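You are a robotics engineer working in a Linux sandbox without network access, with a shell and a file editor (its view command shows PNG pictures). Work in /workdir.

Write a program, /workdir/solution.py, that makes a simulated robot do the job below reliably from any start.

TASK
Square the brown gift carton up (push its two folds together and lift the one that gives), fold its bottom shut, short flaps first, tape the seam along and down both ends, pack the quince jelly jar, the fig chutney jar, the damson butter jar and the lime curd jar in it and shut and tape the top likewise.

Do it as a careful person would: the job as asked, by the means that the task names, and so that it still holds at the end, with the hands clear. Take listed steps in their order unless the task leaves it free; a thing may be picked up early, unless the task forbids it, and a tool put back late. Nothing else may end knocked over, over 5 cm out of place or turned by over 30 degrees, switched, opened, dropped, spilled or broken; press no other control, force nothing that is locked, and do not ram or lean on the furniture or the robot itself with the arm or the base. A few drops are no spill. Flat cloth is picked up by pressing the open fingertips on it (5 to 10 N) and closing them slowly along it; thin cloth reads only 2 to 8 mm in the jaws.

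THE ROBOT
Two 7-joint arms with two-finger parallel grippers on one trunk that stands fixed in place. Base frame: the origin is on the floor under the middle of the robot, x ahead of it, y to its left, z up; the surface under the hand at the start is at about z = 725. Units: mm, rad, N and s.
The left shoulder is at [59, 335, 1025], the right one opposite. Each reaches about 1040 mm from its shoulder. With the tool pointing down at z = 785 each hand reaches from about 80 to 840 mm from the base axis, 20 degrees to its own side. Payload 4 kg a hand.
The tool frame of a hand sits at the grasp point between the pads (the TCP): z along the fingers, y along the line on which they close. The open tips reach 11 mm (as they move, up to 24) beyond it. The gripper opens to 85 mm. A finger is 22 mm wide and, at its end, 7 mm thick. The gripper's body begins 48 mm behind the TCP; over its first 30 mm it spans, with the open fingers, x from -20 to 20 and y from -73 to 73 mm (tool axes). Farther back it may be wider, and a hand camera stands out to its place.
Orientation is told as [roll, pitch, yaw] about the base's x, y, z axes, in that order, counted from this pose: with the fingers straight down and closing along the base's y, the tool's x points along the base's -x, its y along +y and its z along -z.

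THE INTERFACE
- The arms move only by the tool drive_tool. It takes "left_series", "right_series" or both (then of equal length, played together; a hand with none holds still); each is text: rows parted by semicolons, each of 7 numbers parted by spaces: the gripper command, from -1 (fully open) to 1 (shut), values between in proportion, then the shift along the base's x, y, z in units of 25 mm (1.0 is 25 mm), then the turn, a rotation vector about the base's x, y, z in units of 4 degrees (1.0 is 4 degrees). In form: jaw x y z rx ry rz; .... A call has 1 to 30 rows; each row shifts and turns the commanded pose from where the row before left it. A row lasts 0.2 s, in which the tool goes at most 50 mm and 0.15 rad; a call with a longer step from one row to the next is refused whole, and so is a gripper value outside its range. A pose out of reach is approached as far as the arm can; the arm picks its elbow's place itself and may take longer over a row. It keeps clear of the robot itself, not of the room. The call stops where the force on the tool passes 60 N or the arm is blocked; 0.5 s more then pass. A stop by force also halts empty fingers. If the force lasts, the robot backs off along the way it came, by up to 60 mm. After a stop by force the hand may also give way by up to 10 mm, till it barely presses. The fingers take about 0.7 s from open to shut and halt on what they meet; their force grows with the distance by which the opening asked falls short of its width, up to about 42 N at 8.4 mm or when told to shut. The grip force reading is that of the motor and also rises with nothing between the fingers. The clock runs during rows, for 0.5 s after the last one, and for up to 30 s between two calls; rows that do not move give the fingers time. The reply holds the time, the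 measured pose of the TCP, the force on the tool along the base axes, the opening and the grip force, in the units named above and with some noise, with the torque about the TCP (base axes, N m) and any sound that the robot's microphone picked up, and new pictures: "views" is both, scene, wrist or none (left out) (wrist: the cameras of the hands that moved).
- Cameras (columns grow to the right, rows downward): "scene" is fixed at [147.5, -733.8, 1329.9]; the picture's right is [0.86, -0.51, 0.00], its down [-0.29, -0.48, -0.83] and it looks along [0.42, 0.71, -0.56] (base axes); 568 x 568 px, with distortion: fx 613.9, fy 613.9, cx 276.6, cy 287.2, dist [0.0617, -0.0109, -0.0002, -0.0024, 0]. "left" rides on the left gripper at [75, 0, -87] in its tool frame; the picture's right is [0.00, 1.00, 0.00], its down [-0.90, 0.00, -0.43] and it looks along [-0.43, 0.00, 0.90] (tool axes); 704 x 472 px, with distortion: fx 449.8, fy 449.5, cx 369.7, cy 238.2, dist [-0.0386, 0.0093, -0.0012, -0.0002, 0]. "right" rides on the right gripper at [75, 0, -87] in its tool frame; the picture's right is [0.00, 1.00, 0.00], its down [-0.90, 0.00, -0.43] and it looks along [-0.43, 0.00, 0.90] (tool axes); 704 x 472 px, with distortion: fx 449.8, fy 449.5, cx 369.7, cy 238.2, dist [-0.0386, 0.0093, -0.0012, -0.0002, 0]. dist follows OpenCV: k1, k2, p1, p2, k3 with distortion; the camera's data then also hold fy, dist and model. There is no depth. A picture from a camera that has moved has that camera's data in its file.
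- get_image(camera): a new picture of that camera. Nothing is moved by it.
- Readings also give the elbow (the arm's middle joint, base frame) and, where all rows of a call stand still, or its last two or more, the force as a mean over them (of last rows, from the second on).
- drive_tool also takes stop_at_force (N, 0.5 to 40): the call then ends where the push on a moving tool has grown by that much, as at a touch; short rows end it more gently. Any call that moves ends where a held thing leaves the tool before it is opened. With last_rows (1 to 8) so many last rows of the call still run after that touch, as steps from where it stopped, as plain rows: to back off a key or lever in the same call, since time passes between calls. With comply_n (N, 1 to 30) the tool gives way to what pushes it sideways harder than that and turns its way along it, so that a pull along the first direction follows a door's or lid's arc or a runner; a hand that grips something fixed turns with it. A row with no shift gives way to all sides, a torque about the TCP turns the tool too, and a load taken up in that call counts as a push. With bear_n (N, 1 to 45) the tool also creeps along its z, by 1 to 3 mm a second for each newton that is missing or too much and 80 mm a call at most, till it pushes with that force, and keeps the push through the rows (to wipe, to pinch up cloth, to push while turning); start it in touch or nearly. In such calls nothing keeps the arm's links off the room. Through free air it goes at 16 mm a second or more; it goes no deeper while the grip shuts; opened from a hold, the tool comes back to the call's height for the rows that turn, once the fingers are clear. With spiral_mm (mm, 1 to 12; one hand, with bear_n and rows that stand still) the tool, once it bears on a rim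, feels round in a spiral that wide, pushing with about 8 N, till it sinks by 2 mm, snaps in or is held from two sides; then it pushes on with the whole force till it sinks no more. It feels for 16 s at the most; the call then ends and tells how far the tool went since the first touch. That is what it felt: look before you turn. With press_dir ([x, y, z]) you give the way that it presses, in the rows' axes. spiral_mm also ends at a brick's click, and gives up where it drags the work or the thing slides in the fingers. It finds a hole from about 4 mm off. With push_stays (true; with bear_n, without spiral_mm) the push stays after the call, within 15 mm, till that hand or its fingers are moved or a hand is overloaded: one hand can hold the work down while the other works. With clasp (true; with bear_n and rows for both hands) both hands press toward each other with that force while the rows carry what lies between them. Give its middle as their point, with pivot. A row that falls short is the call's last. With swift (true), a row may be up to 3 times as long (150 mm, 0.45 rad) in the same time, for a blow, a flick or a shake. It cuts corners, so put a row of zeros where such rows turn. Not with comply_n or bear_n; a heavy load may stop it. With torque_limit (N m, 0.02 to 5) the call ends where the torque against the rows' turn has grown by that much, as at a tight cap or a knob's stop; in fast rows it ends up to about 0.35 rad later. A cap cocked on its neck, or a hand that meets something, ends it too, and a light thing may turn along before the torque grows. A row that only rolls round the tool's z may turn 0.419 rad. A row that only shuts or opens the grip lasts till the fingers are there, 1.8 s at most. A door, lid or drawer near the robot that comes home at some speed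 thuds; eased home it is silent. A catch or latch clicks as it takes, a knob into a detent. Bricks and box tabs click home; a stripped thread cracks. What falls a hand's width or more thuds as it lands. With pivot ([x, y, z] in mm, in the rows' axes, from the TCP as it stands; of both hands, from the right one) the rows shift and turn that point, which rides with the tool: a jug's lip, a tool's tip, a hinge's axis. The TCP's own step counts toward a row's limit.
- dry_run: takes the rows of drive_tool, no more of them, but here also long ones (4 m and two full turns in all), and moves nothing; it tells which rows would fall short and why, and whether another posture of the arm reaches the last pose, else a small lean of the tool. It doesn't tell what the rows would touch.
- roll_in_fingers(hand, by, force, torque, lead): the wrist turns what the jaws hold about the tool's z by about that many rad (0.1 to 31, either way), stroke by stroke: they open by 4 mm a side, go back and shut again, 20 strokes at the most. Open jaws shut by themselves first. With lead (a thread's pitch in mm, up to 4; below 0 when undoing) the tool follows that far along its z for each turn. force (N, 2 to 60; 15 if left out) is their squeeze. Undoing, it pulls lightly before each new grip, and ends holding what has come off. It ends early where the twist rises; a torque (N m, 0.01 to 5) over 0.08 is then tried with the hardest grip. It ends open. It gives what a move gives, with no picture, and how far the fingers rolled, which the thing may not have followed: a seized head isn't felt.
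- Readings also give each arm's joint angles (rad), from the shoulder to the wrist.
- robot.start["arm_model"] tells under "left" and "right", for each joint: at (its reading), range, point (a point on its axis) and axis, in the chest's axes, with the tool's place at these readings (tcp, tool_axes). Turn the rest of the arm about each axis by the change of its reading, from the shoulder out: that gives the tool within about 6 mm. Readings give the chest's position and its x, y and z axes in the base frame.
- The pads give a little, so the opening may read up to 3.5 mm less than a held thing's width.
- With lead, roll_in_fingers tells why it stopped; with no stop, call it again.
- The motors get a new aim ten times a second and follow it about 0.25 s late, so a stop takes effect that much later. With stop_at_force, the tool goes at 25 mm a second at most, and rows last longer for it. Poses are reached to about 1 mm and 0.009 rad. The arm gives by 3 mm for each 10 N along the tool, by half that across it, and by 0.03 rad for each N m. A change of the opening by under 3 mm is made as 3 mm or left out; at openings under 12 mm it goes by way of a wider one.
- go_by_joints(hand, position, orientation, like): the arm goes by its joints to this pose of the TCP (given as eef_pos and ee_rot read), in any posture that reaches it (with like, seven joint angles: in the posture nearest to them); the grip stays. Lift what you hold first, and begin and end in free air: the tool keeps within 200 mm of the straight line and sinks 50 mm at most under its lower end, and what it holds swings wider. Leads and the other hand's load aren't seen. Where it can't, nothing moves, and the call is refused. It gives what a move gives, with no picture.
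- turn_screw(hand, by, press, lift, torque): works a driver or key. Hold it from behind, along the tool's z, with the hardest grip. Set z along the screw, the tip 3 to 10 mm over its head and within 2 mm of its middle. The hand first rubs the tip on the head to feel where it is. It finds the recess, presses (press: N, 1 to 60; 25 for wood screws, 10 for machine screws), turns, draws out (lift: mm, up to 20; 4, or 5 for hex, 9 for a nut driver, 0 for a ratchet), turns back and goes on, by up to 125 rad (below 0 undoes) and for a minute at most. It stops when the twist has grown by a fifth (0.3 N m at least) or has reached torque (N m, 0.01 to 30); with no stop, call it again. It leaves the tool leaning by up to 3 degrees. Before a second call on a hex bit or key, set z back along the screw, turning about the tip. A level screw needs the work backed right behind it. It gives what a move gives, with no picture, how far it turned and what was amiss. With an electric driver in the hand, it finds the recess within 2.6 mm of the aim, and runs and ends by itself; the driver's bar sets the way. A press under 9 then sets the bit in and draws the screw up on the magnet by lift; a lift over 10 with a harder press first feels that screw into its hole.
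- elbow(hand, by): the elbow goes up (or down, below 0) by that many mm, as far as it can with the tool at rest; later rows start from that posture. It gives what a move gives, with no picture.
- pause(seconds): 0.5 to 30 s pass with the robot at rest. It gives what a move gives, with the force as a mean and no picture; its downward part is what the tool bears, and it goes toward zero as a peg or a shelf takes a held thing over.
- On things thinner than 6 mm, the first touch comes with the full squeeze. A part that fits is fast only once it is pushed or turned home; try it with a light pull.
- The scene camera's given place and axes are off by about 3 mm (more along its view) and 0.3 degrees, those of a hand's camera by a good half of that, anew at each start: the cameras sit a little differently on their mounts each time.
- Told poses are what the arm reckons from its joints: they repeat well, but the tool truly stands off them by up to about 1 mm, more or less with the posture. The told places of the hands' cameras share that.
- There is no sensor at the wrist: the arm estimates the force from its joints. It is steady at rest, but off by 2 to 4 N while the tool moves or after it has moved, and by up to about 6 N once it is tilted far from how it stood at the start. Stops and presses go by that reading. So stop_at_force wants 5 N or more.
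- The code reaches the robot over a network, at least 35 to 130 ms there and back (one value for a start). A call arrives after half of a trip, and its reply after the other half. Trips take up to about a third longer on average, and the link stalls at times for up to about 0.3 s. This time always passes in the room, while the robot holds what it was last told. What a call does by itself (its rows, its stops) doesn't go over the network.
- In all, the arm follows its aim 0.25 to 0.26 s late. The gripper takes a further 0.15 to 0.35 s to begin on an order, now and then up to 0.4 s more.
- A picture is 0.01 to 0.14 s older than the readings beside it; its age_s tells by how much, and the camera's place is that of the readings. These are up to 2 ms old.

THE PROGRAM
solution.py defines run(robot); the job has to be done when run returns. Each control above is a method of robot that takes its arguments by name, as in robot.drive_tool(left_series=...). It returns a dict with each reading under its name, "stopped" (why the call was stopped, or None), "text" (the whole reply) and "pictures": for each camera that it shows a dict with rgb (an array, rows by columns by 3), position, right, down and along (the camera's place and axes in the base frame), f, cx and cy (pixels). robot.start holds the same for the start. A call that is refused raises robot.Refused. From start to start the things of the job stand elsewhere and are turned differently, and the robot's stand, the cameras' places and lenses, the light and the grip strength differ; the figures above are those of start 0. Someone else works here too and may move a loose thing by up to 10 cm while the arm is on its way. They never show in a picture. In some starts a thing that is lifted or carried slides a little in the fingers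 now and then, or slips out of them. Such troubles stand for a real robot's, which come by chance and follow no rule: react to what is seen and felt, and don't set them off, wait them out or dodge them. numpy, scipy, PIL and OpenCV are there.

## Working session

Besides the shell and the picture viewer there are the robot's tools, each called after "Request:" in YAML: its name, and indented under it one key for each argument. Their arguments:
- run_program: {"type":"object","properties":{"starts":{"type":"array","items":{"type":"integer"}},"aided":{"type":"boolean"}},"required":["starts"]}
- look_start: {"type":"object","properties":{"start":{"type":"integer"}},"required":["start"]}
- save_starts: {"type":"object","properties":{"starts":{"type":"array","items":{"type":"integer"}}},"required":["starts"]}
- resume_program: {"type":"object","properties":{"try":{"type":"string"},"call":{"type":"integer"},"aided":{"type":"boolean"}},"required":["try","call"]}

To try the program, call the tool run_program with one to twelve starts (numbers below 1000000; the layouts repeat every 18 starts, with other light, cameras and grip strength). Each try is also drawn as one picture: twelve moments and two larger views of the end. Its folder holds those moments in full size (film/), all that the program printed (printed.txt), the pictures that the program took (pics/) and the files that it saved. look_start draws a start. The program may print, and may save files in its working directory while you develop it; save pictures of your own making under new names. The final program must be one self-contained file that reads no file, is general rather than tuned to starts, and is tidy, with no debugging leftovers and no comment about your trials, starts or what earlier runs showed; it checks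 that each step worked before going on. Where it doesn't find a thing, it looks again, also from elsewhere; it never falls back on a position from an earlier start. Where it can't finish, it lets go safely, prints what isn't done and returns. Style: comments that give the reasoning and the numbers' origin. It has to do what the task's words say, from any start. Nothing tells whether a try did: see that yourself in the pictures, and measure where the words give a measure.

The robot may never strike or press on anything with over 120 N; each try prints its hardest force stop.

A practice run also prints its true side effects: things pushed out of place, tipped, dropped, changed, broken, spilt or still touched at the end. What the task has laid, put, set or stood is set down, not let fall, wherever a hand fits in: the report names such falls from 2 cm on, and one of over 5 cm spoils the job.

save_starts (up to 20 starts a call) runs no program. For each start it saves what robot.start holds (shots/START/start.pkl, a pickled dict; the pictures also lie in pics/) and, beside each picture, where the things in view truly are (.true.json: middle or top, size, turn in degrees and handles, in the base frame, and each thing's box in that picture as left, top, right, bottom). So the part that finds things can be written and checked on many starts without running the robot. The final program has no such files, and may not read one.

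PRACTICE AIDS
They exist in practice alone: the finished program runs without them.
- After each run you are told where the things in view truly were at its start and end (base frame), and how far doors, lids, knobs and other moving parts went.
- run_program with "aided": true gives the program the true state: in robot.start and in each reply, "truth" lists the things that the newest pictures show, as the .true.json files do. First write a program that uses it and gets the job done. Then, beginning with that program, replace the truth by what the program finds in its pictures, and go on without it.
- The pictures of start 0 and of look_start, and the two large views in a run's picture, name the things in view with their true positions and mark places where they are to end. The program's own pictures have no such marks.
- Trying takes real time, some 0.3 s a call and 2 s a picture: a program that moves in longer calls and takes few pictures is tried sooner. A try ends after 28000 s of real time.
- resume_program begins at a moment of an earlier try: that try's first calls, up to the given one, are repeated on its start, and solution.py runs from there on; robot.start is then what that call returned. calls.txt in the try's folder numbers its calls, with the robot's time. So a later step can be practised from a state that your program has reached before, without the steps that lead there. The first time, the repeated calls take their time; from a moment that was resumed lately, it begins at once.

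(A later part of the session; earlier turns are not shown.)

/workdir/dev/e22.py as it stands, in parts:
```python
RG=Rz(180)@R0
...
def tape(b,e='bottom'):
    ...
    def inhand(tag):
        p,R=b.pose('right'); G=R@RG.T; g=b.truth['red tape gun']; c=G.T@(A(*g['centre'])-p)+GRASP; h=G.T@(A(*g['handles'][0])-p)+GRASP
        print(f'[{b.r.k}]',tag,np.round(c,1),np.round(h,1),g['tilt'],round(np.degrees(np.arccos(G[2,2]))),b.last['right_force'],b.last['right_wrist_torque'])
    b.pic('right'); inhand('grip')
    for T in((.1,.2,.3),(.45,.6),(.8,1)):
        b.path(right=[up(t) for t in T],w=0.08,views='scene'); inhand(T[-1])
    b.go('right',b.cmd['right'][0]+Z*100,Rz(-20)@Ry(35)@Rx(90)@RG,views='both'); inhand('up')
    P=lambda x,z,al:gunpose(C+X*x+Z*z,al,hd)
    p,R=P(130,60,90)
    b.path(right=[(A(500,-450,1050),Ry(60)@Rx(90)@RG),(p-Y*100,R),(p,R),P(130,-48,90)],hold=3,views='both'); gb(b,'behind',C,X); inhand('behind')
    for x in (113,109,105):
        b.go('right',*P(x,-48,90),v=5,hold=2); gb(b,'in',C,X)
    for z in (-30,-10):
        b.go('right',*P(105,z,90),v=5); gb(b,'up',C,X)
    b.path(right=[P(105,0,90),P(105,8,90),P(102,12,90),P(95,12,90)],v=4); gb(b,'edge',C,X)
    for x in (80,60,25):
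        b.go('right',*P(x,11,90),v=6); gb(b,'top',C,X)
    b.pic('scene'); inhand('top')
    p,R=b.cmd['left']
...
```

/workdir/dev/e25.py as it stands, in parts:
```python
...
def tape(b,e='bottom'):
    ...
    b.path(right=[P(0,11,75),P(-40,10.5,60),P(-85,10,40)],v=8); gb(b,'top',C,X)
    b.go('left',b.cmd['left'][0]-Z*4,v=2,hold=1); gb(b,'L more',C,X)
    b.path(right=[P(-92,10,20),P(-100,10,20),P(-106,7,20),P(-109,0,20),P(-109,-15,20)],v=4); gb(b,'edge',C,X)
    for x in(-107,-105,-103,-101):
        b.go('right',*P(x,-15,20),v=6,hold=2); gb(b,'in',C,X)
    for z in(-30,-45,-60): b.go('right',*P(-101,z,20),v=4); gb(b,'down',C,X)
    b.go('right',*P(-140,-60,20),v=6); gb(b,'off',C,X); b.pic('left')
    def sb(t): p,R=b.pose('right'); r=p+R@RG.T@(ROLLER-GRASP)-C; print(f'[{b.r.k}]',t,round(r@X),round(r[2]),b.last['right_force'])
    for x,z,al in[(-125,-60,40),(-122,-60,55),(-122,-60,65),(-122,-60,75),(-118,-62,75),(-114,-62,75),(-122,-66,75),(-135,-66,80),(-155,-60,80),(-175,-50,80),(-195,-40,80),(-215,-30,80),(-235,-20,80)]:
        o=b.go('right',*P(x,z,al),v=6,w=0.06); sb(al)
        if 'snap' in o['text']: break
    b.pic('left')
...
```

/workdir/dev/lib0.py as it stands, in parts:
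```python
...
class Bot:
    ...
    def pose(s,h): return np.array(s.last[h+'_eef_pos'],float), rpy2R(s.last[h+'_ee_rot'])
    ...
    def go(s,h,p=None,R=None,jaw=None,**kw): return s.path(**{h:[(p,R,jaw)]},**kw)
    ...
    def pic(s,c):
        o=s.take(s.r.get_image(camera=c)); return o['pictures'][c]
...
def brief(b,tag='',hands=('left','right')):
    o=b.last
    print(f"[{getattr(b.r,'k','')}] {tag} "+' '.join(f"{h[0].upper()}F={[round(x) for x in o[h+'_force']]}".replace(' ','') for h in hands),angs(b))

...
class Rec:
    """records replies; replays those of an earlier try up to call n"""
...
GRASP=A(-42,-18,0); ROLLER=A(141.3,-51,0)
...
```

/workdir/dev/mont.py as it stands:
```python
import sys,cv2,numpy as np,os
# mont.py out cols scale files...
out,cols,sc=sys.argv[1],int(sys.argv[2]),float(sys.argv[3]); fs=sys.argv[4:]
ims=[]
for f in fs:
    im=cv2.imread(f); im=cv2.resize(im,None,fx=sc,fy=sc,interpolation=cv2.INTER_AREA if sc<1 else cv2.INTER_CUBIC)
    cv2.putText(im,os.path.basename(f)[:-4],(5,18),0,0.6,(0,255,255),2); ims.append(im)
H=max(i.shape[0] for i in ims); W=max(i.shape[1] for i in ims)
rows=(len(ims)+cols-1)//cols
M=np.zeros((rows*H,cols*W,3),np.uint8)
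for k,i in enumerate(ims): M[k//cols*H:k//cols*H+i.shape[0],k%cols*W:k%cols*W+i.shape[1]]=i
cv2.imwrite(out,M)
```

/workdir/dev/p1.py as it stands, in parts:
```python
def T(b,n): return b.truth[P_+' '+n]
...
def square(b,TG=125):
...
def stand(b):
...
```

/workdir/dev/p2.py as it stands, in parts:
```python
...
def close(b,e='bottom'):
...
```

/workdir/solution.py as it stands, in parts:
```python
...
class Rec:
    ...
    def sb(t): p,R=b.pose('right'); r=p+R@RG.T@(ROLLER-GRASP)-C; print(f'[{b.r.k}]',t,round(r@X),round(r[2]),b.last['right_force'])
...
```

Request:
resume_program:
  try: "036_start17"
  call: 99
  aided: true

```text
start 17: the program ran to its end; ended at 255 s after 12 calls; force stops 0; side effects: pc carton back bottom is still touched; pc gun is still touched; picture: runs/037_start17/film.png
truly, at the start (base frame, mm): brown gift carton middle [478.0, -160.0, 727.0], turned -97.0 degrees; quince jelly jar middle [424.0, 155.0, 760.0], turned -123.0 degrees; brown gift carton inside top [436.0, -154.0, 798.0], turned -97.0 degrees; fig chutney jar middle [393.0, 75.0, 760.0], turned -114.0 degrees; damson butter jar middle [508.0, 123.0, 760.0], turned -105.0 degrees; lime curd jar middle [476.0, 42.0, 760.0], turned -96.0 degrees; yellow jar tray middle [450.0, 99.0, 731.0], turned -111.0 degrees; brown gift carton back wall middle [460.0, -298.0, 736.0], turned to 178.0 degrees (shut 90.0, open 0.0); brown gift carton left wall middle [481.0, -135.0, 733.0], turned to 2.0 degrees (shut 90.0, open 0.0); brown gift carton left top flap middle [560.0, -145.0, 733.0], turned to 0.0 degrees (shut 90.0, open 0.0); brown gift carton back top flap middle [543.0, -309.0, 736.0], turned to 0.0 degrees (shut 90.0, open 0.0); brown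 gift carton front top flap middle [561.0, -171.0, 727.0], turned to 0.0 degrees (shut 90.0, open 0.0); brown gift carton right wall middle [457.0, -324.0, 729.0], turned to 2.0 degrees (shut 90.0, open 0.0); brown gift carton right top flap middle [536.0, -334.0, 729.0], turned to -0.0 degrees (shut 90.0, open 0.0); brown gift carton left bottom flap middle [402.0, -124.0, 733.0], turned to 0.0 degrees (shut 90.0, open 0.0); brown gift carton back bottom flap middle [377.0, -288.0, 736.0], turned to 0.0 degrees (shut 90.0, open 0.0)
truly, at the end (base frame, mm): brown gift carton middle [496.0, -307.0, 844.0], turned 2.0 degrees; quince jelly jar middle [424.0, 155.0, 760.0], turned -123.0 degrees; brown gift carton inside top [493.0, -235.0, 886.0], turned 2.0 degrees; fig chutney jar middle [393.0, 75.0, 760.0], turned -114.0 degrees; damson butter jar middle [508.0, 123.0, 760.0], turned -105.0 degrees; lime curd jar middle [476.0, 42.0, 760.0], turned -96.0 degrees; brown gift carton left bottom flap middle [435.0, -239.0, 888.0], turned to 90.0 degrees (shut 90.0, open 0.0); red tape gun middle [324.0, -243.0, 1003.0], turned -17.0 degrees; brown gift carton back bottom flap middle [498.0, -199.0, 892.0], turned to 90.3 degrees (shut 90.0, open 0.0); brown gift carton left wall middle [399.0, -239.0, 844.0], turned to 87.3 degrees (shut 90.0, open 0.0); brown gift carton back wall middle [496.0, -163.0, 844.0], turned to 92.7 degrees (shut 90.0, open 0.0); brown gift carton front bottom flap middle [494.0, -271.0, 892.0], turned to 90.3 degrees (shut 90.0, open 0.0); brown gift carton right bottom flap middle [557.0, -231.0, 888.0], turned to 90.0 degrees (shut 90.0, open 0.0); brown gift carton left top flap middle [399.0, -239.0, 764.0], turned to -1.0 degrees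 (shut 90.0, open 0.0); brown gift carton back top flap middle [496.0, -163.0, 760.0], turned to -0.7 degrees (shut 90.0, open 0.0); brown gift carton right wall middle [593.0, -231.0, 844.0], turned to 87.3 degrees (shut 90.0, open 0.0)
truly, parts that move: brown gift carton back wall turns from 90 (shut) to 0 (open) degrees: 178 at the start, 92.7 to 178 on the way, 92.7 at the end; brown gift carton left wall turns from 90 (shut) to 0 (open) degrees: 2 at the start, 2 to 87.3 on the way, 87.3 at the end; brown gift carton left top flap turns from 90 (shut) to 0 (open) degrees: 0 at the start, -1 to 0 on the way, -1 at the end; brown gift carton back top flap turns from 90 (shut) to 0 (open) degrees: 0 at the start, -0.8 to 0 on the way, -0.7 at the end; brown gift carton front top flap turns from 90 (shut) to 0 (open) degrees: 0 at the start, 0 to 2.4 on the way, 2.2 at the end; brown gift carton right wall turns from 90 (shut) to 0 (open) degrees: 2 at the start, 2 to 87.3 on the way, 87.3 at the end; brown gift carton right top flap turns from 90 (shut) to 0 (open) degrees: -0 at the start, -0 to -0 on the way, -0 at the end; brown gift carton left bottom flap turns from 90 (shut) to 0 (open) degrees: 0 at the start, 0 to 90 on the way, 90 at the end
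[100] 40 -124 -60 [-2.3, 0.2, -2.5]
[101] 55 -120 -60 [-2.4, 1.2, -2.0]
[102] 65 -124 -60 [-6.6, 0.6, 0.6]
[103] 75 -132 -53 [-16.4, -0.3, 16.9]
[104] 75 -130 -53 [-18.1, 0.0, 23.5]
[105] 75 -126 -52 [-17.1, 1.2, 24.7]
[106] 75 -131 -57 [-15.9, 2.1, 21.6]
[107] 80 -143 -57 [-13.4, 2.8, 21.3]
[108] 80 -153 -61 [-1.6, 1.4, -3.1]
[109] 80 -174 -51 [-1.5, 0.0, -2.6]
   # heard: snap
[110] 80 -194 -40 [-2.0, 0.2, -3.6]
```

```bash
cd /workdir/dev; cp $(ls ../runs/037_start17/pics/*_left.png | tail -1) ../tmp/snap.png; python - <<'EOF'
s=open('e25.py').read()
i=s.index("    for x,z,al in[(-125"); j=s.index("        o=b.go('right',*P(x,z,al)")
s=s[:i]+"    for x,z,al in[(-125,-35,40),(-117,-28,55),(-117,-28,65),(-115,-28,70),(-111,-28,70),(-108,-28,70),(-108,-34,70),(-130,-45,60),(-150,-50,40),(-160,-50,30),(-170,-50,30),(-180,-50,30),(-190,-50,30),(-200,-50,30),(-215,-50,30)]:\n"+s[j:]
s=s.replace("        if 'snap' in","        if (x,z)==(-108,-28): b.pic('left')\n        if 'snap' in")
open('e25.py','w').write(s)
EOF
cat lib0.py lib1.py p1.py p2.py e25.py > ../solution.py
```

```text
(no output)
```

Request:
resume_program:
  try: "036_start17"
  call: 99
  aided: true

```text
start 17: the program ran to its end; ended at 248 s after 6 calls; force stops 0; side effects: pc carton back bottom is still touched; pc gun is still touched; picture: runs/038_start17/film.png
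truly, at the start (base frame, mm): brown gift carton middle [478.0, -160.0, 727.0], turned -97.0 degrees; quince jelly jar middle [424.0, 155.0, 760.0], turned -123.0 degrees; brown gift carton inside top [436.0, -154.0, 798.0], turned -97.0 degrees; fig chutney jar middle [393.0, 75.0, 760.0], turned -114.0 degrees; damson butter jar middle [508.0, 123.0, 760.0], turned -105.0 degrees; lime curd jar middle [476.0, 42.0, 760.0], turned -96.0 degrees; yellow jar tray middle [450.0, 99.0, 731.0], turned -111.0 degrees; brown gift carton back wall middle [460.0, -298.0, 736.0], turned to 178.0 degrees (shut 90.0, open 0.0); brown gift carton left wall middle [481.0, -135.0, 733.0], turned to 2.0 degrees (shut 90.0, open 0.0); brown gift carton left top flap middle [560.0, -145.0, 733.0], turned to 0.0 degrees (shut 90.0, open 0.0); brown gift carton back top flap middle [543.0, -309.0, 736.0], turned to 0.0 degrees (shut 90.0, open 0.0); brown gift carton front top flap middle [561.0, -171.0, 727.0], turned to 0.0 degrees (shut 90.0, open 0.0); brown gift carton right wall middle [457.0, -324.0, 729.0], turned to 2.0 degrees (shut 90.0, open 0.0); brown gift carton right top flap middle [536.0, -334.0, 729.0], turned to -0.0 degrees (shut 90.0, open 0.0); brown gift carton left bottom flap middle [402.0, -124.0, 733.0], turned to 0.0 degrees (shut 90.0, open 0.0); brown gift carton back bottom flap middle [377.0, -288.0, 736.0], turned to 0.0 degrees (shut 90.0, open 0.0)
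truly, at the end (base frame, mm): brown gift carton middle [496.0, -307.0, 844.0], turned 2.0 degrees; quince jelly jar middle [424.0, 155.0, 760.0], turned -123.0 degrees; brown gift carton inside top [493.0, -235.0, 886.0], turned 2.0 degrees; damson butter jar middle [508.0, 123.0, 760.0], turned -105.0 degrees; brown gift carton left bottom flap middle [435.0, -239.0, 888.0], turned to 90.0 degrees (shut 90.0, open 0.0); red tape gun middle [379.0, -240.0, 1016.0], turned -4.0 degrees; brown gift carton back bottom flap middle [498.0, -199.0, 892.0], turned to 90.3 degrees (shut 90.0, open 0.0); brown gift carton left wall middle [399.0, -239.0, 844.0], turned to 87.3 degrees (shut 90.0, open 0.0); brown gift carton back wall middle [496.0, -163.0, 844.0], turned to 92.7 degrees (shut 90.0, open 0.0); brown gift carton front bottom flap middle [494.0, -271.0, 892.0], turned to 90.3 degrees (shut 90.0, open 0.0); brown gift carton right bottom flap middle [557.0, -231.0, 888.0], turned to 90.0 degrees (shut 90.0, open 0.0); brown gift carton left top flap middle [399.0, -239.0, 764.0], turned to -1.0 degrees (shut 90.0, open 0.0); brown gift carton back top flap middle [496.0, -163.0, 760.0], turned to -0.6 degrees (shut 90.0, open 0.0); brown gift carton right wall middle [593.0, -231.0, 844.0], turned to 87.3 degrees (shut 90.0, open 0.0); brown gift carton front top flap middle [495.0, -305.0, 760.0], turned to 2.1 degrees (shut 90.0, open 0.0); brown gift carton right top flap middle [593.0, -231.0, 764.0], turned to -0.0 degrees (shut 90.0, open 0.0)
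truly, parts that move: brown gift carton back wall turns from 90 (shut) to 0 (open) degrees: 178 at the start, 92.7 to 178 on the way, 92.7 at the end; brown gift carton left wall turns from 90 (shut) to 0 (open) degrees: 2 at the start, 2 to 87.3 on the way, 87.3 at the end; brown gift carton left top flap turns from 90 (shut) to 0 (open) degrees: 0 at the start, -1 to 0 on the way, -1 at the end; brown gift carton back top flap turns from 90 (shut) to 0 (open) degrees: 0 at the start, -0.6 to 0 on the way, -0.6 at the end; brown gift carton front top flap turns from 90 (shut) to 0 (open) degrees: 0 at the start, 0 to 2.1 on the way, 2.1 at the end; brown gift carton right wall turns from 90 (shut) to 0 (open) degrees: 2 at the start, 2 to 87.3 on the way, 87.3 at the end; brown gift carton right top flap turns from 90 (shut) to 0 (open) degrees: -0 at the start, -0 to -0 on the way, -0 at the end; brown gift carton left bottom flap turns from 90 (shut) to 0 (open) degrees: 0 at the start, 0 to 90 on the way, 90 at the end
[100] 40 -124 -33 [-2.5, 0.1, -3.4]
[101] 55 -116 -28 [-2.5, 0.4, -2.8]
[102] 65 -117 -28 [-1.9, 0.8, -3.5]
[103] 70 -114 -28 [-3.8, 0.3, -3.0]
   # heard: snap
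[104] 70 -114 -28 [-4.9, -0.1, -1.5]
```

```bash
cd /workdir; python dev/mont.py tmp/m.png 2 0.8 tmp/snap.png $(ls runs/038_start17/pics/*_left.png | tail -1)
```

```text
(no output)
```

View /workdir/tmp/m.png

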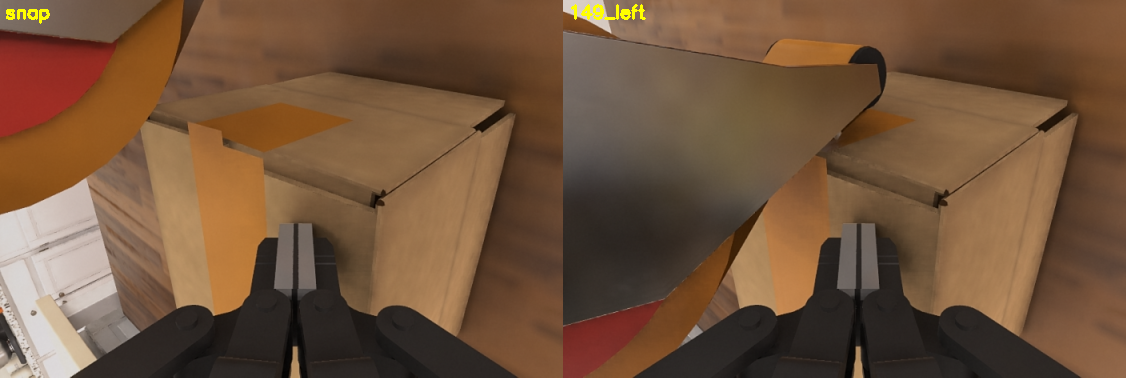

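```bash
cd /workdir/dev; python - <<'EOF'
s=open('e22.py').read()
i=s.index("    for x in (113,109,105)")
s=s[:i]+"""    def sb(t): p,R=b.pose('right'); r=p+R@RG.T@(ROLLER-GRASP)-C; print(f'[{b.r.k}]',t,round(r@X),round(r[2]),b.last['right_force'],b.last['right_wrist_torque'][1],b.last['right_grip_width'],b.last['left_force'])
    b.go('left',b.cmd['left'][0]-Z*3,v=2,hold=1)
    b.go('right',*P(125,-42,108),hold=2); sb('free')
    for x in (108,104,101,98,95,92):
        o=b.go('right',*P(x,-42,108),v=5,hold=2); sb(x)
        if 'rip' in o['text']: break
    x-=2
    for z in(-30,-20,-12): b.go('right',*P(x,z,108),v=4,hold=1); sb(z)
    b.go('right',*P(112,-12,108),v=5,hold=1,views='both'); sb('back'); inhand('back'); brief(b)
def run(robot):
    b=Bot(Rec(robot,'032_start17',73)); square(b); stand(b); close(b); tape(b)
"""
open('e26.py','w').write(s)
EOF
cat lib0.py lib1.py p1.py p2.py e26.py > ../solution.py
```

```text
(no output)
```

Request:
resume_program:
  try: "032_start17"
  call: 73
  aided: true

```text
start 17: the program ran to its end; ended at 197 s after 7 calls; force stops 0; side effects: pc carton back bottom is still touched; pc carton front bottom is still touched; pc gun is still touched; picture: runs/039_start17/film.png
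truly, at the start (base frame, mm): brown gift carton middle [478.0, -160.0, 727.0], turned -97.0 degrees; quince jelly jar middle [424.0, 155.0, 760.0], turned -123.0 degrees; brown gift carton inside top [436.0, -154.0, 798.0], turned -97.0 degrees; fig chutney jar middle [393.0, 75.0, 760.0], turned -114.0 degrees; damson butter jar middle [508.0, 123.0, 760.0], turned -105.0 degrees; lime curd jar middle [476.0, 42.0, 760.0], turned -96.0 degrees; yellow jar tray middle [450.0, 99.0, 731.0], turned -111.0 degrees; brown gift carton back wall middle [460.0, -298.0, 736.0], turned to 178.0 degrees (shut 90.0, open 0.0); brown gift carton left wall middle [481.0, -135.0, 733.0], turned to 2.0 degrees (shut 90.0, open 0.0); brown gift carton left top flap middle [560.0, -145.0, 733.0], turned to 0.0 degrees (shut 90.0, open 0.0); brown gift carton back top flap middle [543.0, -309.0, 736.0], turned to 0.0 degrees (shut 90.0, open 0.0); brown gift carton front top flap middle [561.0, -171.0, 727.0], turned to 0.0 degrees (shut 90.0, open 0.0); brown gift carton right wall middle [457.0, -324.0, 729.0], turned to 2.0 degrees (shut 90.0, open 0.0); brown gift carton right top flap middle [536.0, -334.0, 729.0], turned to -0.0 degrees (shut 90.0, open 0.0); brown gift carton left bottom flap middle [402.0, -124.0, 733.0], turned to 0.0 degrees (shut 90.0, open 0.0); brown gift carton back bottom flap middle [377.0, -288.0, 736.0], turned to 0.0 degrees (shut 90.0, open 0.0)
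truly, at the end (base frame, mm): brown gift carton middle [492.0, -306.0, 844.0], turned 2.0 degrees; brown gift carton inside top [490.0, -234.0, 886.0], turned 2.0 degrees; fig chutney jar middle [393.0, 75.0, 760.0], turned -114.0 degrees; brown gift carton left bottom flap middle [432.0, -238.0, 888.0], turned to 89.7 degrees (shut 90.0, open 0.0); brown gift carton back bottom flap middle [496.0, -198.0, 892.0], turned to 90.0 degrees (shut 90.0, open 0.0); brown gift carton front bottom flap middle [491.0, -270.0, 892.0], turned to 90.0 degrees (shut 90.0, open 0.0); red tape gun middle [698.0, -230.0, 998.0], turned 175.0 degrees; brown gift carton left wall middle [397.0, -237.0, 844.0], turned to 87.2 degrees (shut 90.0, open 0.0); brown gift carton back wall middle [495.0, -162.0, 844.0], turned to 92.8 degrees (shut 90.0, open 0.0); brown gift carton right bottom flap middle [555.0, -231.0, 888.0], turned to 89.7 degrees (shut 90.0, open 0.0); brown gift carton left top flap middle [396.0, -237.0, 764.0], turned to -1.0 degrees (shut 90.0, open 0.0); brown gift carton right wall middle [590.0, -232.0, 844.0], turned to 87.2 degrees (shut 90.0, open 0.0); brown gift carton front top flap middle [492.0, -305.0, 760.0], turned to 1.6 degrees (shut 90.0, open 0.0); brown gift carton right top flap middle [590.0, -232.0, 764.0], turned to -0.0 degrees (shut 90.0, open 0.0); parcel leaflet middle [839.0, -294.0, 858.0], turned -72.0 degrees; yellow jar tray middle [450.0, 99.0, 731.0], turned -111.0 degrees
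truly, parts that move: brown gift carton back wall turns from 90 (shut) to 0 (open) degrees: 178 at the start, 92.8 to 178 on the way, 92.8 at the end; brown gift carton left wall turns from 90 (shut) to 0 (open) degrees: 2 at the start, 2 to 87.2 on the way, 87.2 at the end; brown gift carton left top flap turns from 90 (shut) to 0 (open) degrees: 0 at the start, -1 to 0 on the way, -1 at the end; brown gift carton back top flap turns from 90 (shut) to 0 (open) degrees: 0 at the start, 0 to 0 on the way, 0 at the end; brown gift carton front top flap turns from 90 (shut) to 0 (open) degrees: 0 at the start, 0 to 1.9 on the way, 1.6 at the end; brown gift carton right wall turns from 90 (shut) to 0 (open) degrees: 2 at the start, 2 to 87.2 on the way, 87.2 at the end; brown gift carton right top flap turns from 90 (shut) to 0 (open) degrees: -0 at the start, -0 to -0 on the way, -0 at the end; brown gift carton left bottom flap turns from 90 (shut) to 0 (open) degrees: 0 at the start, 0 to 89.7 on the way, 89.7 at the end
[73] behind rol=(131.2,-48.6) T=0.12 LF=[3,1,10] RF=[-2,1,-3] c=[492, -306, 844] yaw=2 tilt=90 LW=87 BW=93 b:90,90,90,89 t:-1,-0,2,-0 
[73] behind [ 0.4 -0.7 -1.2] [-92.6 -17.8   2.1] 92 90 [-2.1, 0.7, -3.4] [0.01, 0.12, -0.29]
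[75] free 126 -44 [-0.6, -0.5, -2.5] 0.09 22.1 [3.1, 0.6, 11.8]
   # heard: rip
[76] 108 111 -44 [-0.3, -0.1, -2.7] -0.25 22.1 [3.0, 0.3, 11.8]
[77] -30 110 -32 [1.2, 1.2, -3.8] -0.42 22.1 [2.7, 0.4, 11.9]
[78] -20 110 -22 [0.9, 0.5, -2.9] -0.31 22.1 [2.7, 0.5, 12.1]
[79] -12 110 -14 [0.2, -0.3, -2.7] -0.4 22.1 [2.7, 0.5, 12.0]
[80] back 113 -14 [-2.9, -0.8, -2.7] 0.03 22.1 [2.7, 0.5, 11.7]
[80] back [ 1.1 -0.6 -0.6] [-92.9 -18.6   2.5] 92 90 [-2.9, -0.8, -2.7] [-0.14, 0.03, -0.32]
[80]  LF=[3,0,12] RF=[-3,-1,-3] c=[492, -306, 844] yaw=2 tilt=90 LW=87 BW=93 b:90,90,90,90 t:-1,-0,2,-0
```

```bash
cd /workdir/dev; python - <<'EOF'
s=open('e26.py').read()
i=s.index("    for x in (108,104")
s=s[:i]+"""    o=b.go('right',*P(108,-42,108),v=5,hold=2); sb(108)
    for x in (104,100,97): b.go('right',*P(x,-42,108),v=5,hold=1); sb(x)
    for z in(-35,-28,-21,-14,-8): b.go('right',*P(x,z,108),v=4,hold=1); sb(z)
    for x,z in((104,-4),(108,2),(106,9),(100,12),(92,11),(84,11),(76,11),(68,11),(60,11),(52,11)): b.go('right',*P(x,z,108),v=4,hold=1); sb((x,z))
    b.pic('scene'); inhand('back'); brief(b)
def run(robot):
    b=Bot(Rec(robot,'039_start17',76)); square(b); stand(b); close(b); tape(b)
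"""
open('e26.py','w').write(s)
EOF
cat lib0.py lib1.py p1.py p2.py e26.py > ../solution.py
```

```text
(no output)
```

Request:
resume_program:
  try: "039_start17"
  call: 76
  aided: true

```text
start 17: the program ran to its end; ended at 215 s after 19 calls; force stops 0; side effects: pc carton back bottom is still touched; pc carton front bottom is still touched; pc gun is still touched; picture: runs/040_start17/film.png
truly, at the start (base frame, mm): brown gift carton middle [478.0, -160.0, 727.0], turned -97.0 degrees; quince jelly jar middle [424.0, 155.0, 760.0], turned -123.0 degrees; brown gift carton inside top [436.0, -154.0, 798.0], turned -97.0 degrees; fig chutney jar middle [393.0, 75.0, 760.0], turned -114.0 degrees; damson butter jar middle [508.0, 123.0, 760.0], turned -105.0 degrees; lime curd jar middle [476.0, 42.0, 760.0], turned -96.0 degrees; yellow jar tray middle [450.0, 99.0, 731.0], turned -111.0 degrees; brown gift carton back wall middle [460.0, -298.0, 736.0], turned to 178.0 degrees (shut 90.0, open 0.0); brown gift carton left wall middle [481.0, -135.0, 733.0], turned to 2.0 degrees (shut 90.0, open 0.0); brown gift carton left top flap middle [560.0, -145.0, 733.0], turned to 0.0 degrees (shut 90.0, open 0.0); brown gift carton back top flap middle [543.0, -309.0, 736.0], turned to 0.0 degrees (shut 90.0, open 0.0); brown gift carton front top flap middle [561.0, -171.0, 727.0], turned to 0.0 degrees (shut 90.0, open 0.0); brown gift carton right wall middle [457.0, -324.0, 729.0], turned to 2.0 degrees (shut 90.0, open 0.0); brown gift carton right top flap middle [536.0, -334.0, 729.0], turned to -0.0 degrees (shut 90.0, open 0.0); brown gift carton left bottom flap middle [402.0, -124.0, 733.0], turned to 0.0 degrees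 (shut 90.0, open 0.0); brown gift carton back bottom flap middle [377.0, -288.0, 736.0], turned to 0.0 degrees (shut 90.0, open 0.0)
truly, at the end (base frame, mm): brown gift carton middle [492.0, -306.0, 844.0], turned 2.0 degrees; brown gift carton inside top [490.0, -234.0, 886.0], turned 2.0 degrees; brown gift carton left bottom flap middle [432.0, -237.0, 888.0], turned to 90.0 degrees (shut 90.0, open 0.0); brown gift carton back bottom flap middle [496.0, -198.0, 892.0], turned to 90.3 degrees (shut 90.0, open 0.0); brown gift carton front bottom flap middle [491.0, -270.0, 892.0], turned to 90.3 degrees (shut 90.0, open 0.0); red tape gun middle [636.0, -232.0, 1023.0], turned 179.0 degrees; brown gift carton left wall middle [396.0, -237.0, 844.0], turned to 87.2 degrees (shut 90.0, open 0.0); brown gift carton back wall middle [495.0, -162.0, 844.0], turned to 92.8 degrees (shut 90.0, open 0.0); brown gift carton right bottom flap middle [554.0, -231.0, 888.0], turned to 90.0 degrees (shut 90.0, open 0.0); brown gift carton left top flap middle [396.0, -237.0, 764.0], turned to -1.0 degrees (shut 90.0, open 0.0); brown gift carton right wall middle [590.0, -231.0, 844.0], turned to 87.2 degrees (shut 90.0, open 0.0); brown gift carton front top flap middle [492.0, -305.0, 760.0], turned to 1.5 degrees (shut 90.0, open 0.0); brown gift carton right top flap middle [590.0, -232.0, 764.0], turned to -0.0 degrees (shut 90.0, open 0.0); parcel leaflet middle [839.0, -294.0, 858.0], turned -72.0 degrees; yellow jar tray middle [450.0, 99.0, 731.0], turned -111.0 degrees
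truly, parts that move: brown gift carton back wall turns from 90 (shut) to 0 (open) degrees: 178 at the start, 92.8 to 178 on the way, 92.8 at the end; brown gift carton left wall turns from 90 (shut) to 0 (open) degrees: 2 at the start, 2 to 87.2 on the way, 87.2 at the end; brown gift carton left top flap turns from 90 (shut) to 0 (open) degrees: 0 at the start, -1 to 0 on the way, -1 at the end; brown gift carton back top flap turns from 90 (shut) to 0 (open) degrees: 0 at the start, 0 to 0 on the way, 0 at the end; brown gift carton front top flap turns from 90 (shut) to 0 (open) degrees: 0 at the start, 0 to 1.7 on the way, 1.5 at the end; brown gift carton right wall turns from 90 (shut) to 0 (open) degrees: 2 at the start, 2 to 87.2 on the way, 87.2 at the end; brown gift carton right top flap turns from 90 (shut) to 0 (open) degrees: -0 at the start, -0 to -0 on the way, -0 at the end; brown gift carton left bottom flap turns from 90 (shut) to 0 (open) degrees: 0 at the start, 0 to 90 on the way, 90 at the end
   # heard: rip
[76] 108 111 -44 [-0.3, -0.1, -2.7] -0.25 22.1 [3.0, 0.3, 11.8]
[77] 104 109 -45 [0.5, 0.4, -2.7] -0.58 22.1 [2.5, 0.6, 12.1]
[78] 100 107 -44 [1.8, -0.3, -2.7] -0.73 22.3 [2.0, 0.7, 12.1]
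[79] 97 104 -44 [2.3, -0.5, -2.1] -0.8 22.8 [1.7, 0.7, 12.3]
[80] -35 103 -38 [2.0, 0.6, -2.2] -0.74 22.8 [1.5, 0.9, 12.3]
   # heard: rip
[81] -28 103 -31 [2.0, 0.2, -2.7] -0.82 22.8 [1.2, 0.9, 12.5]
[82] -21 103 -24 [2.3, 0.2, -3.2] -0.59 22.8 [1.4, 0.8, 12.4]
[83] -14 103 -17 [2.4, -0.3, -3.9] -0.62 22.8 [1.2, 1.0, 12.2]
   # heard: rip
[84] -8 103 -11 [2.6, 0.5, -3.8] -0.69 22.8 [1.2, 0.9, 12.2]
[85] (104, -4) 106 -5 [-0.3, 1.2, -2.7] -0.34 22.3 [2.6, 0.2, 11.9]
[86] (108, 2) 109 1 [-2.1, 0.5, -2.5] 0.05 22.1 [2.6, 0.2, 11.9]
[87] (106, 9) 107 8 [-2.4, 0.6, -2.5] 0.02 22.1 [2.8, 0.3, 11.8]
[88] (100, 12) 101 12 [-0.3, 0.6, -1.5] -0.14 22.1 [2.7, 0.2, 11.8]
   # heard: rip
[89] (92, 11) 92 13 [-0.5, 1.4, 3.3] 0.26 22.1 [3.4, 0.4, 10.9]
[90] (84, 11) 82 12 [-1.9, 1.1, 2.8] 0.46 22.1 [3.3, 0.6, 11.2]
   # heard: rip
[91] (76, 11) 75 12 [-0.5, 0.5, 3.0] 0.37 22.1 [3.2, 0.6, 11.1]
[92] (68, 11) 68 12 [-1.8, 0.9, 1.4] 0.38 22.1 [3.2, 0.5, 11.1]
   # heard: rip
[93] (60, 11) 59 12 [-0.8, 0.0, 1.0] 0.37 22.1 [3.2, 0.6, 11.2]
[94] (52, 11) 50 12 [-1.1, 0.1, 1.1] 0.39 22.1 [3.5, 0.3, 10.8]
[95] back [ 0.8 -1.6  0.2] [-93.  -17.8   0.8] 91 90 [-1.1, 0.1, 1.1] [0.22, 0.39, -0.21]
[95]  LF=[4,0,11] RF=[-1,0,1] c=[492, -306, 844] yaw=2 tilt=90 LW=87 BW=93 b:90,90,90,90 t:-1,-0,2,-0
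```

```bash
cd /workdir; ls shots/0/pics; python dev/mont.py tmp/m.png 6 0.42 $(for k in $(seq 0 17); do ls shots/$k/pics/*scene.png; done); python dev/mont.py tmp/m2.png 6 0.34 $(for k in $(seq 0 17); do ls shots/$k/pics/*right.png; done)
```

```text
000_left.json
000_left.png
000_left.true.json
000_right.json
000_right.png
000_right.true.json
000_scene.json
000_scene.png
000_scene.true.json
```

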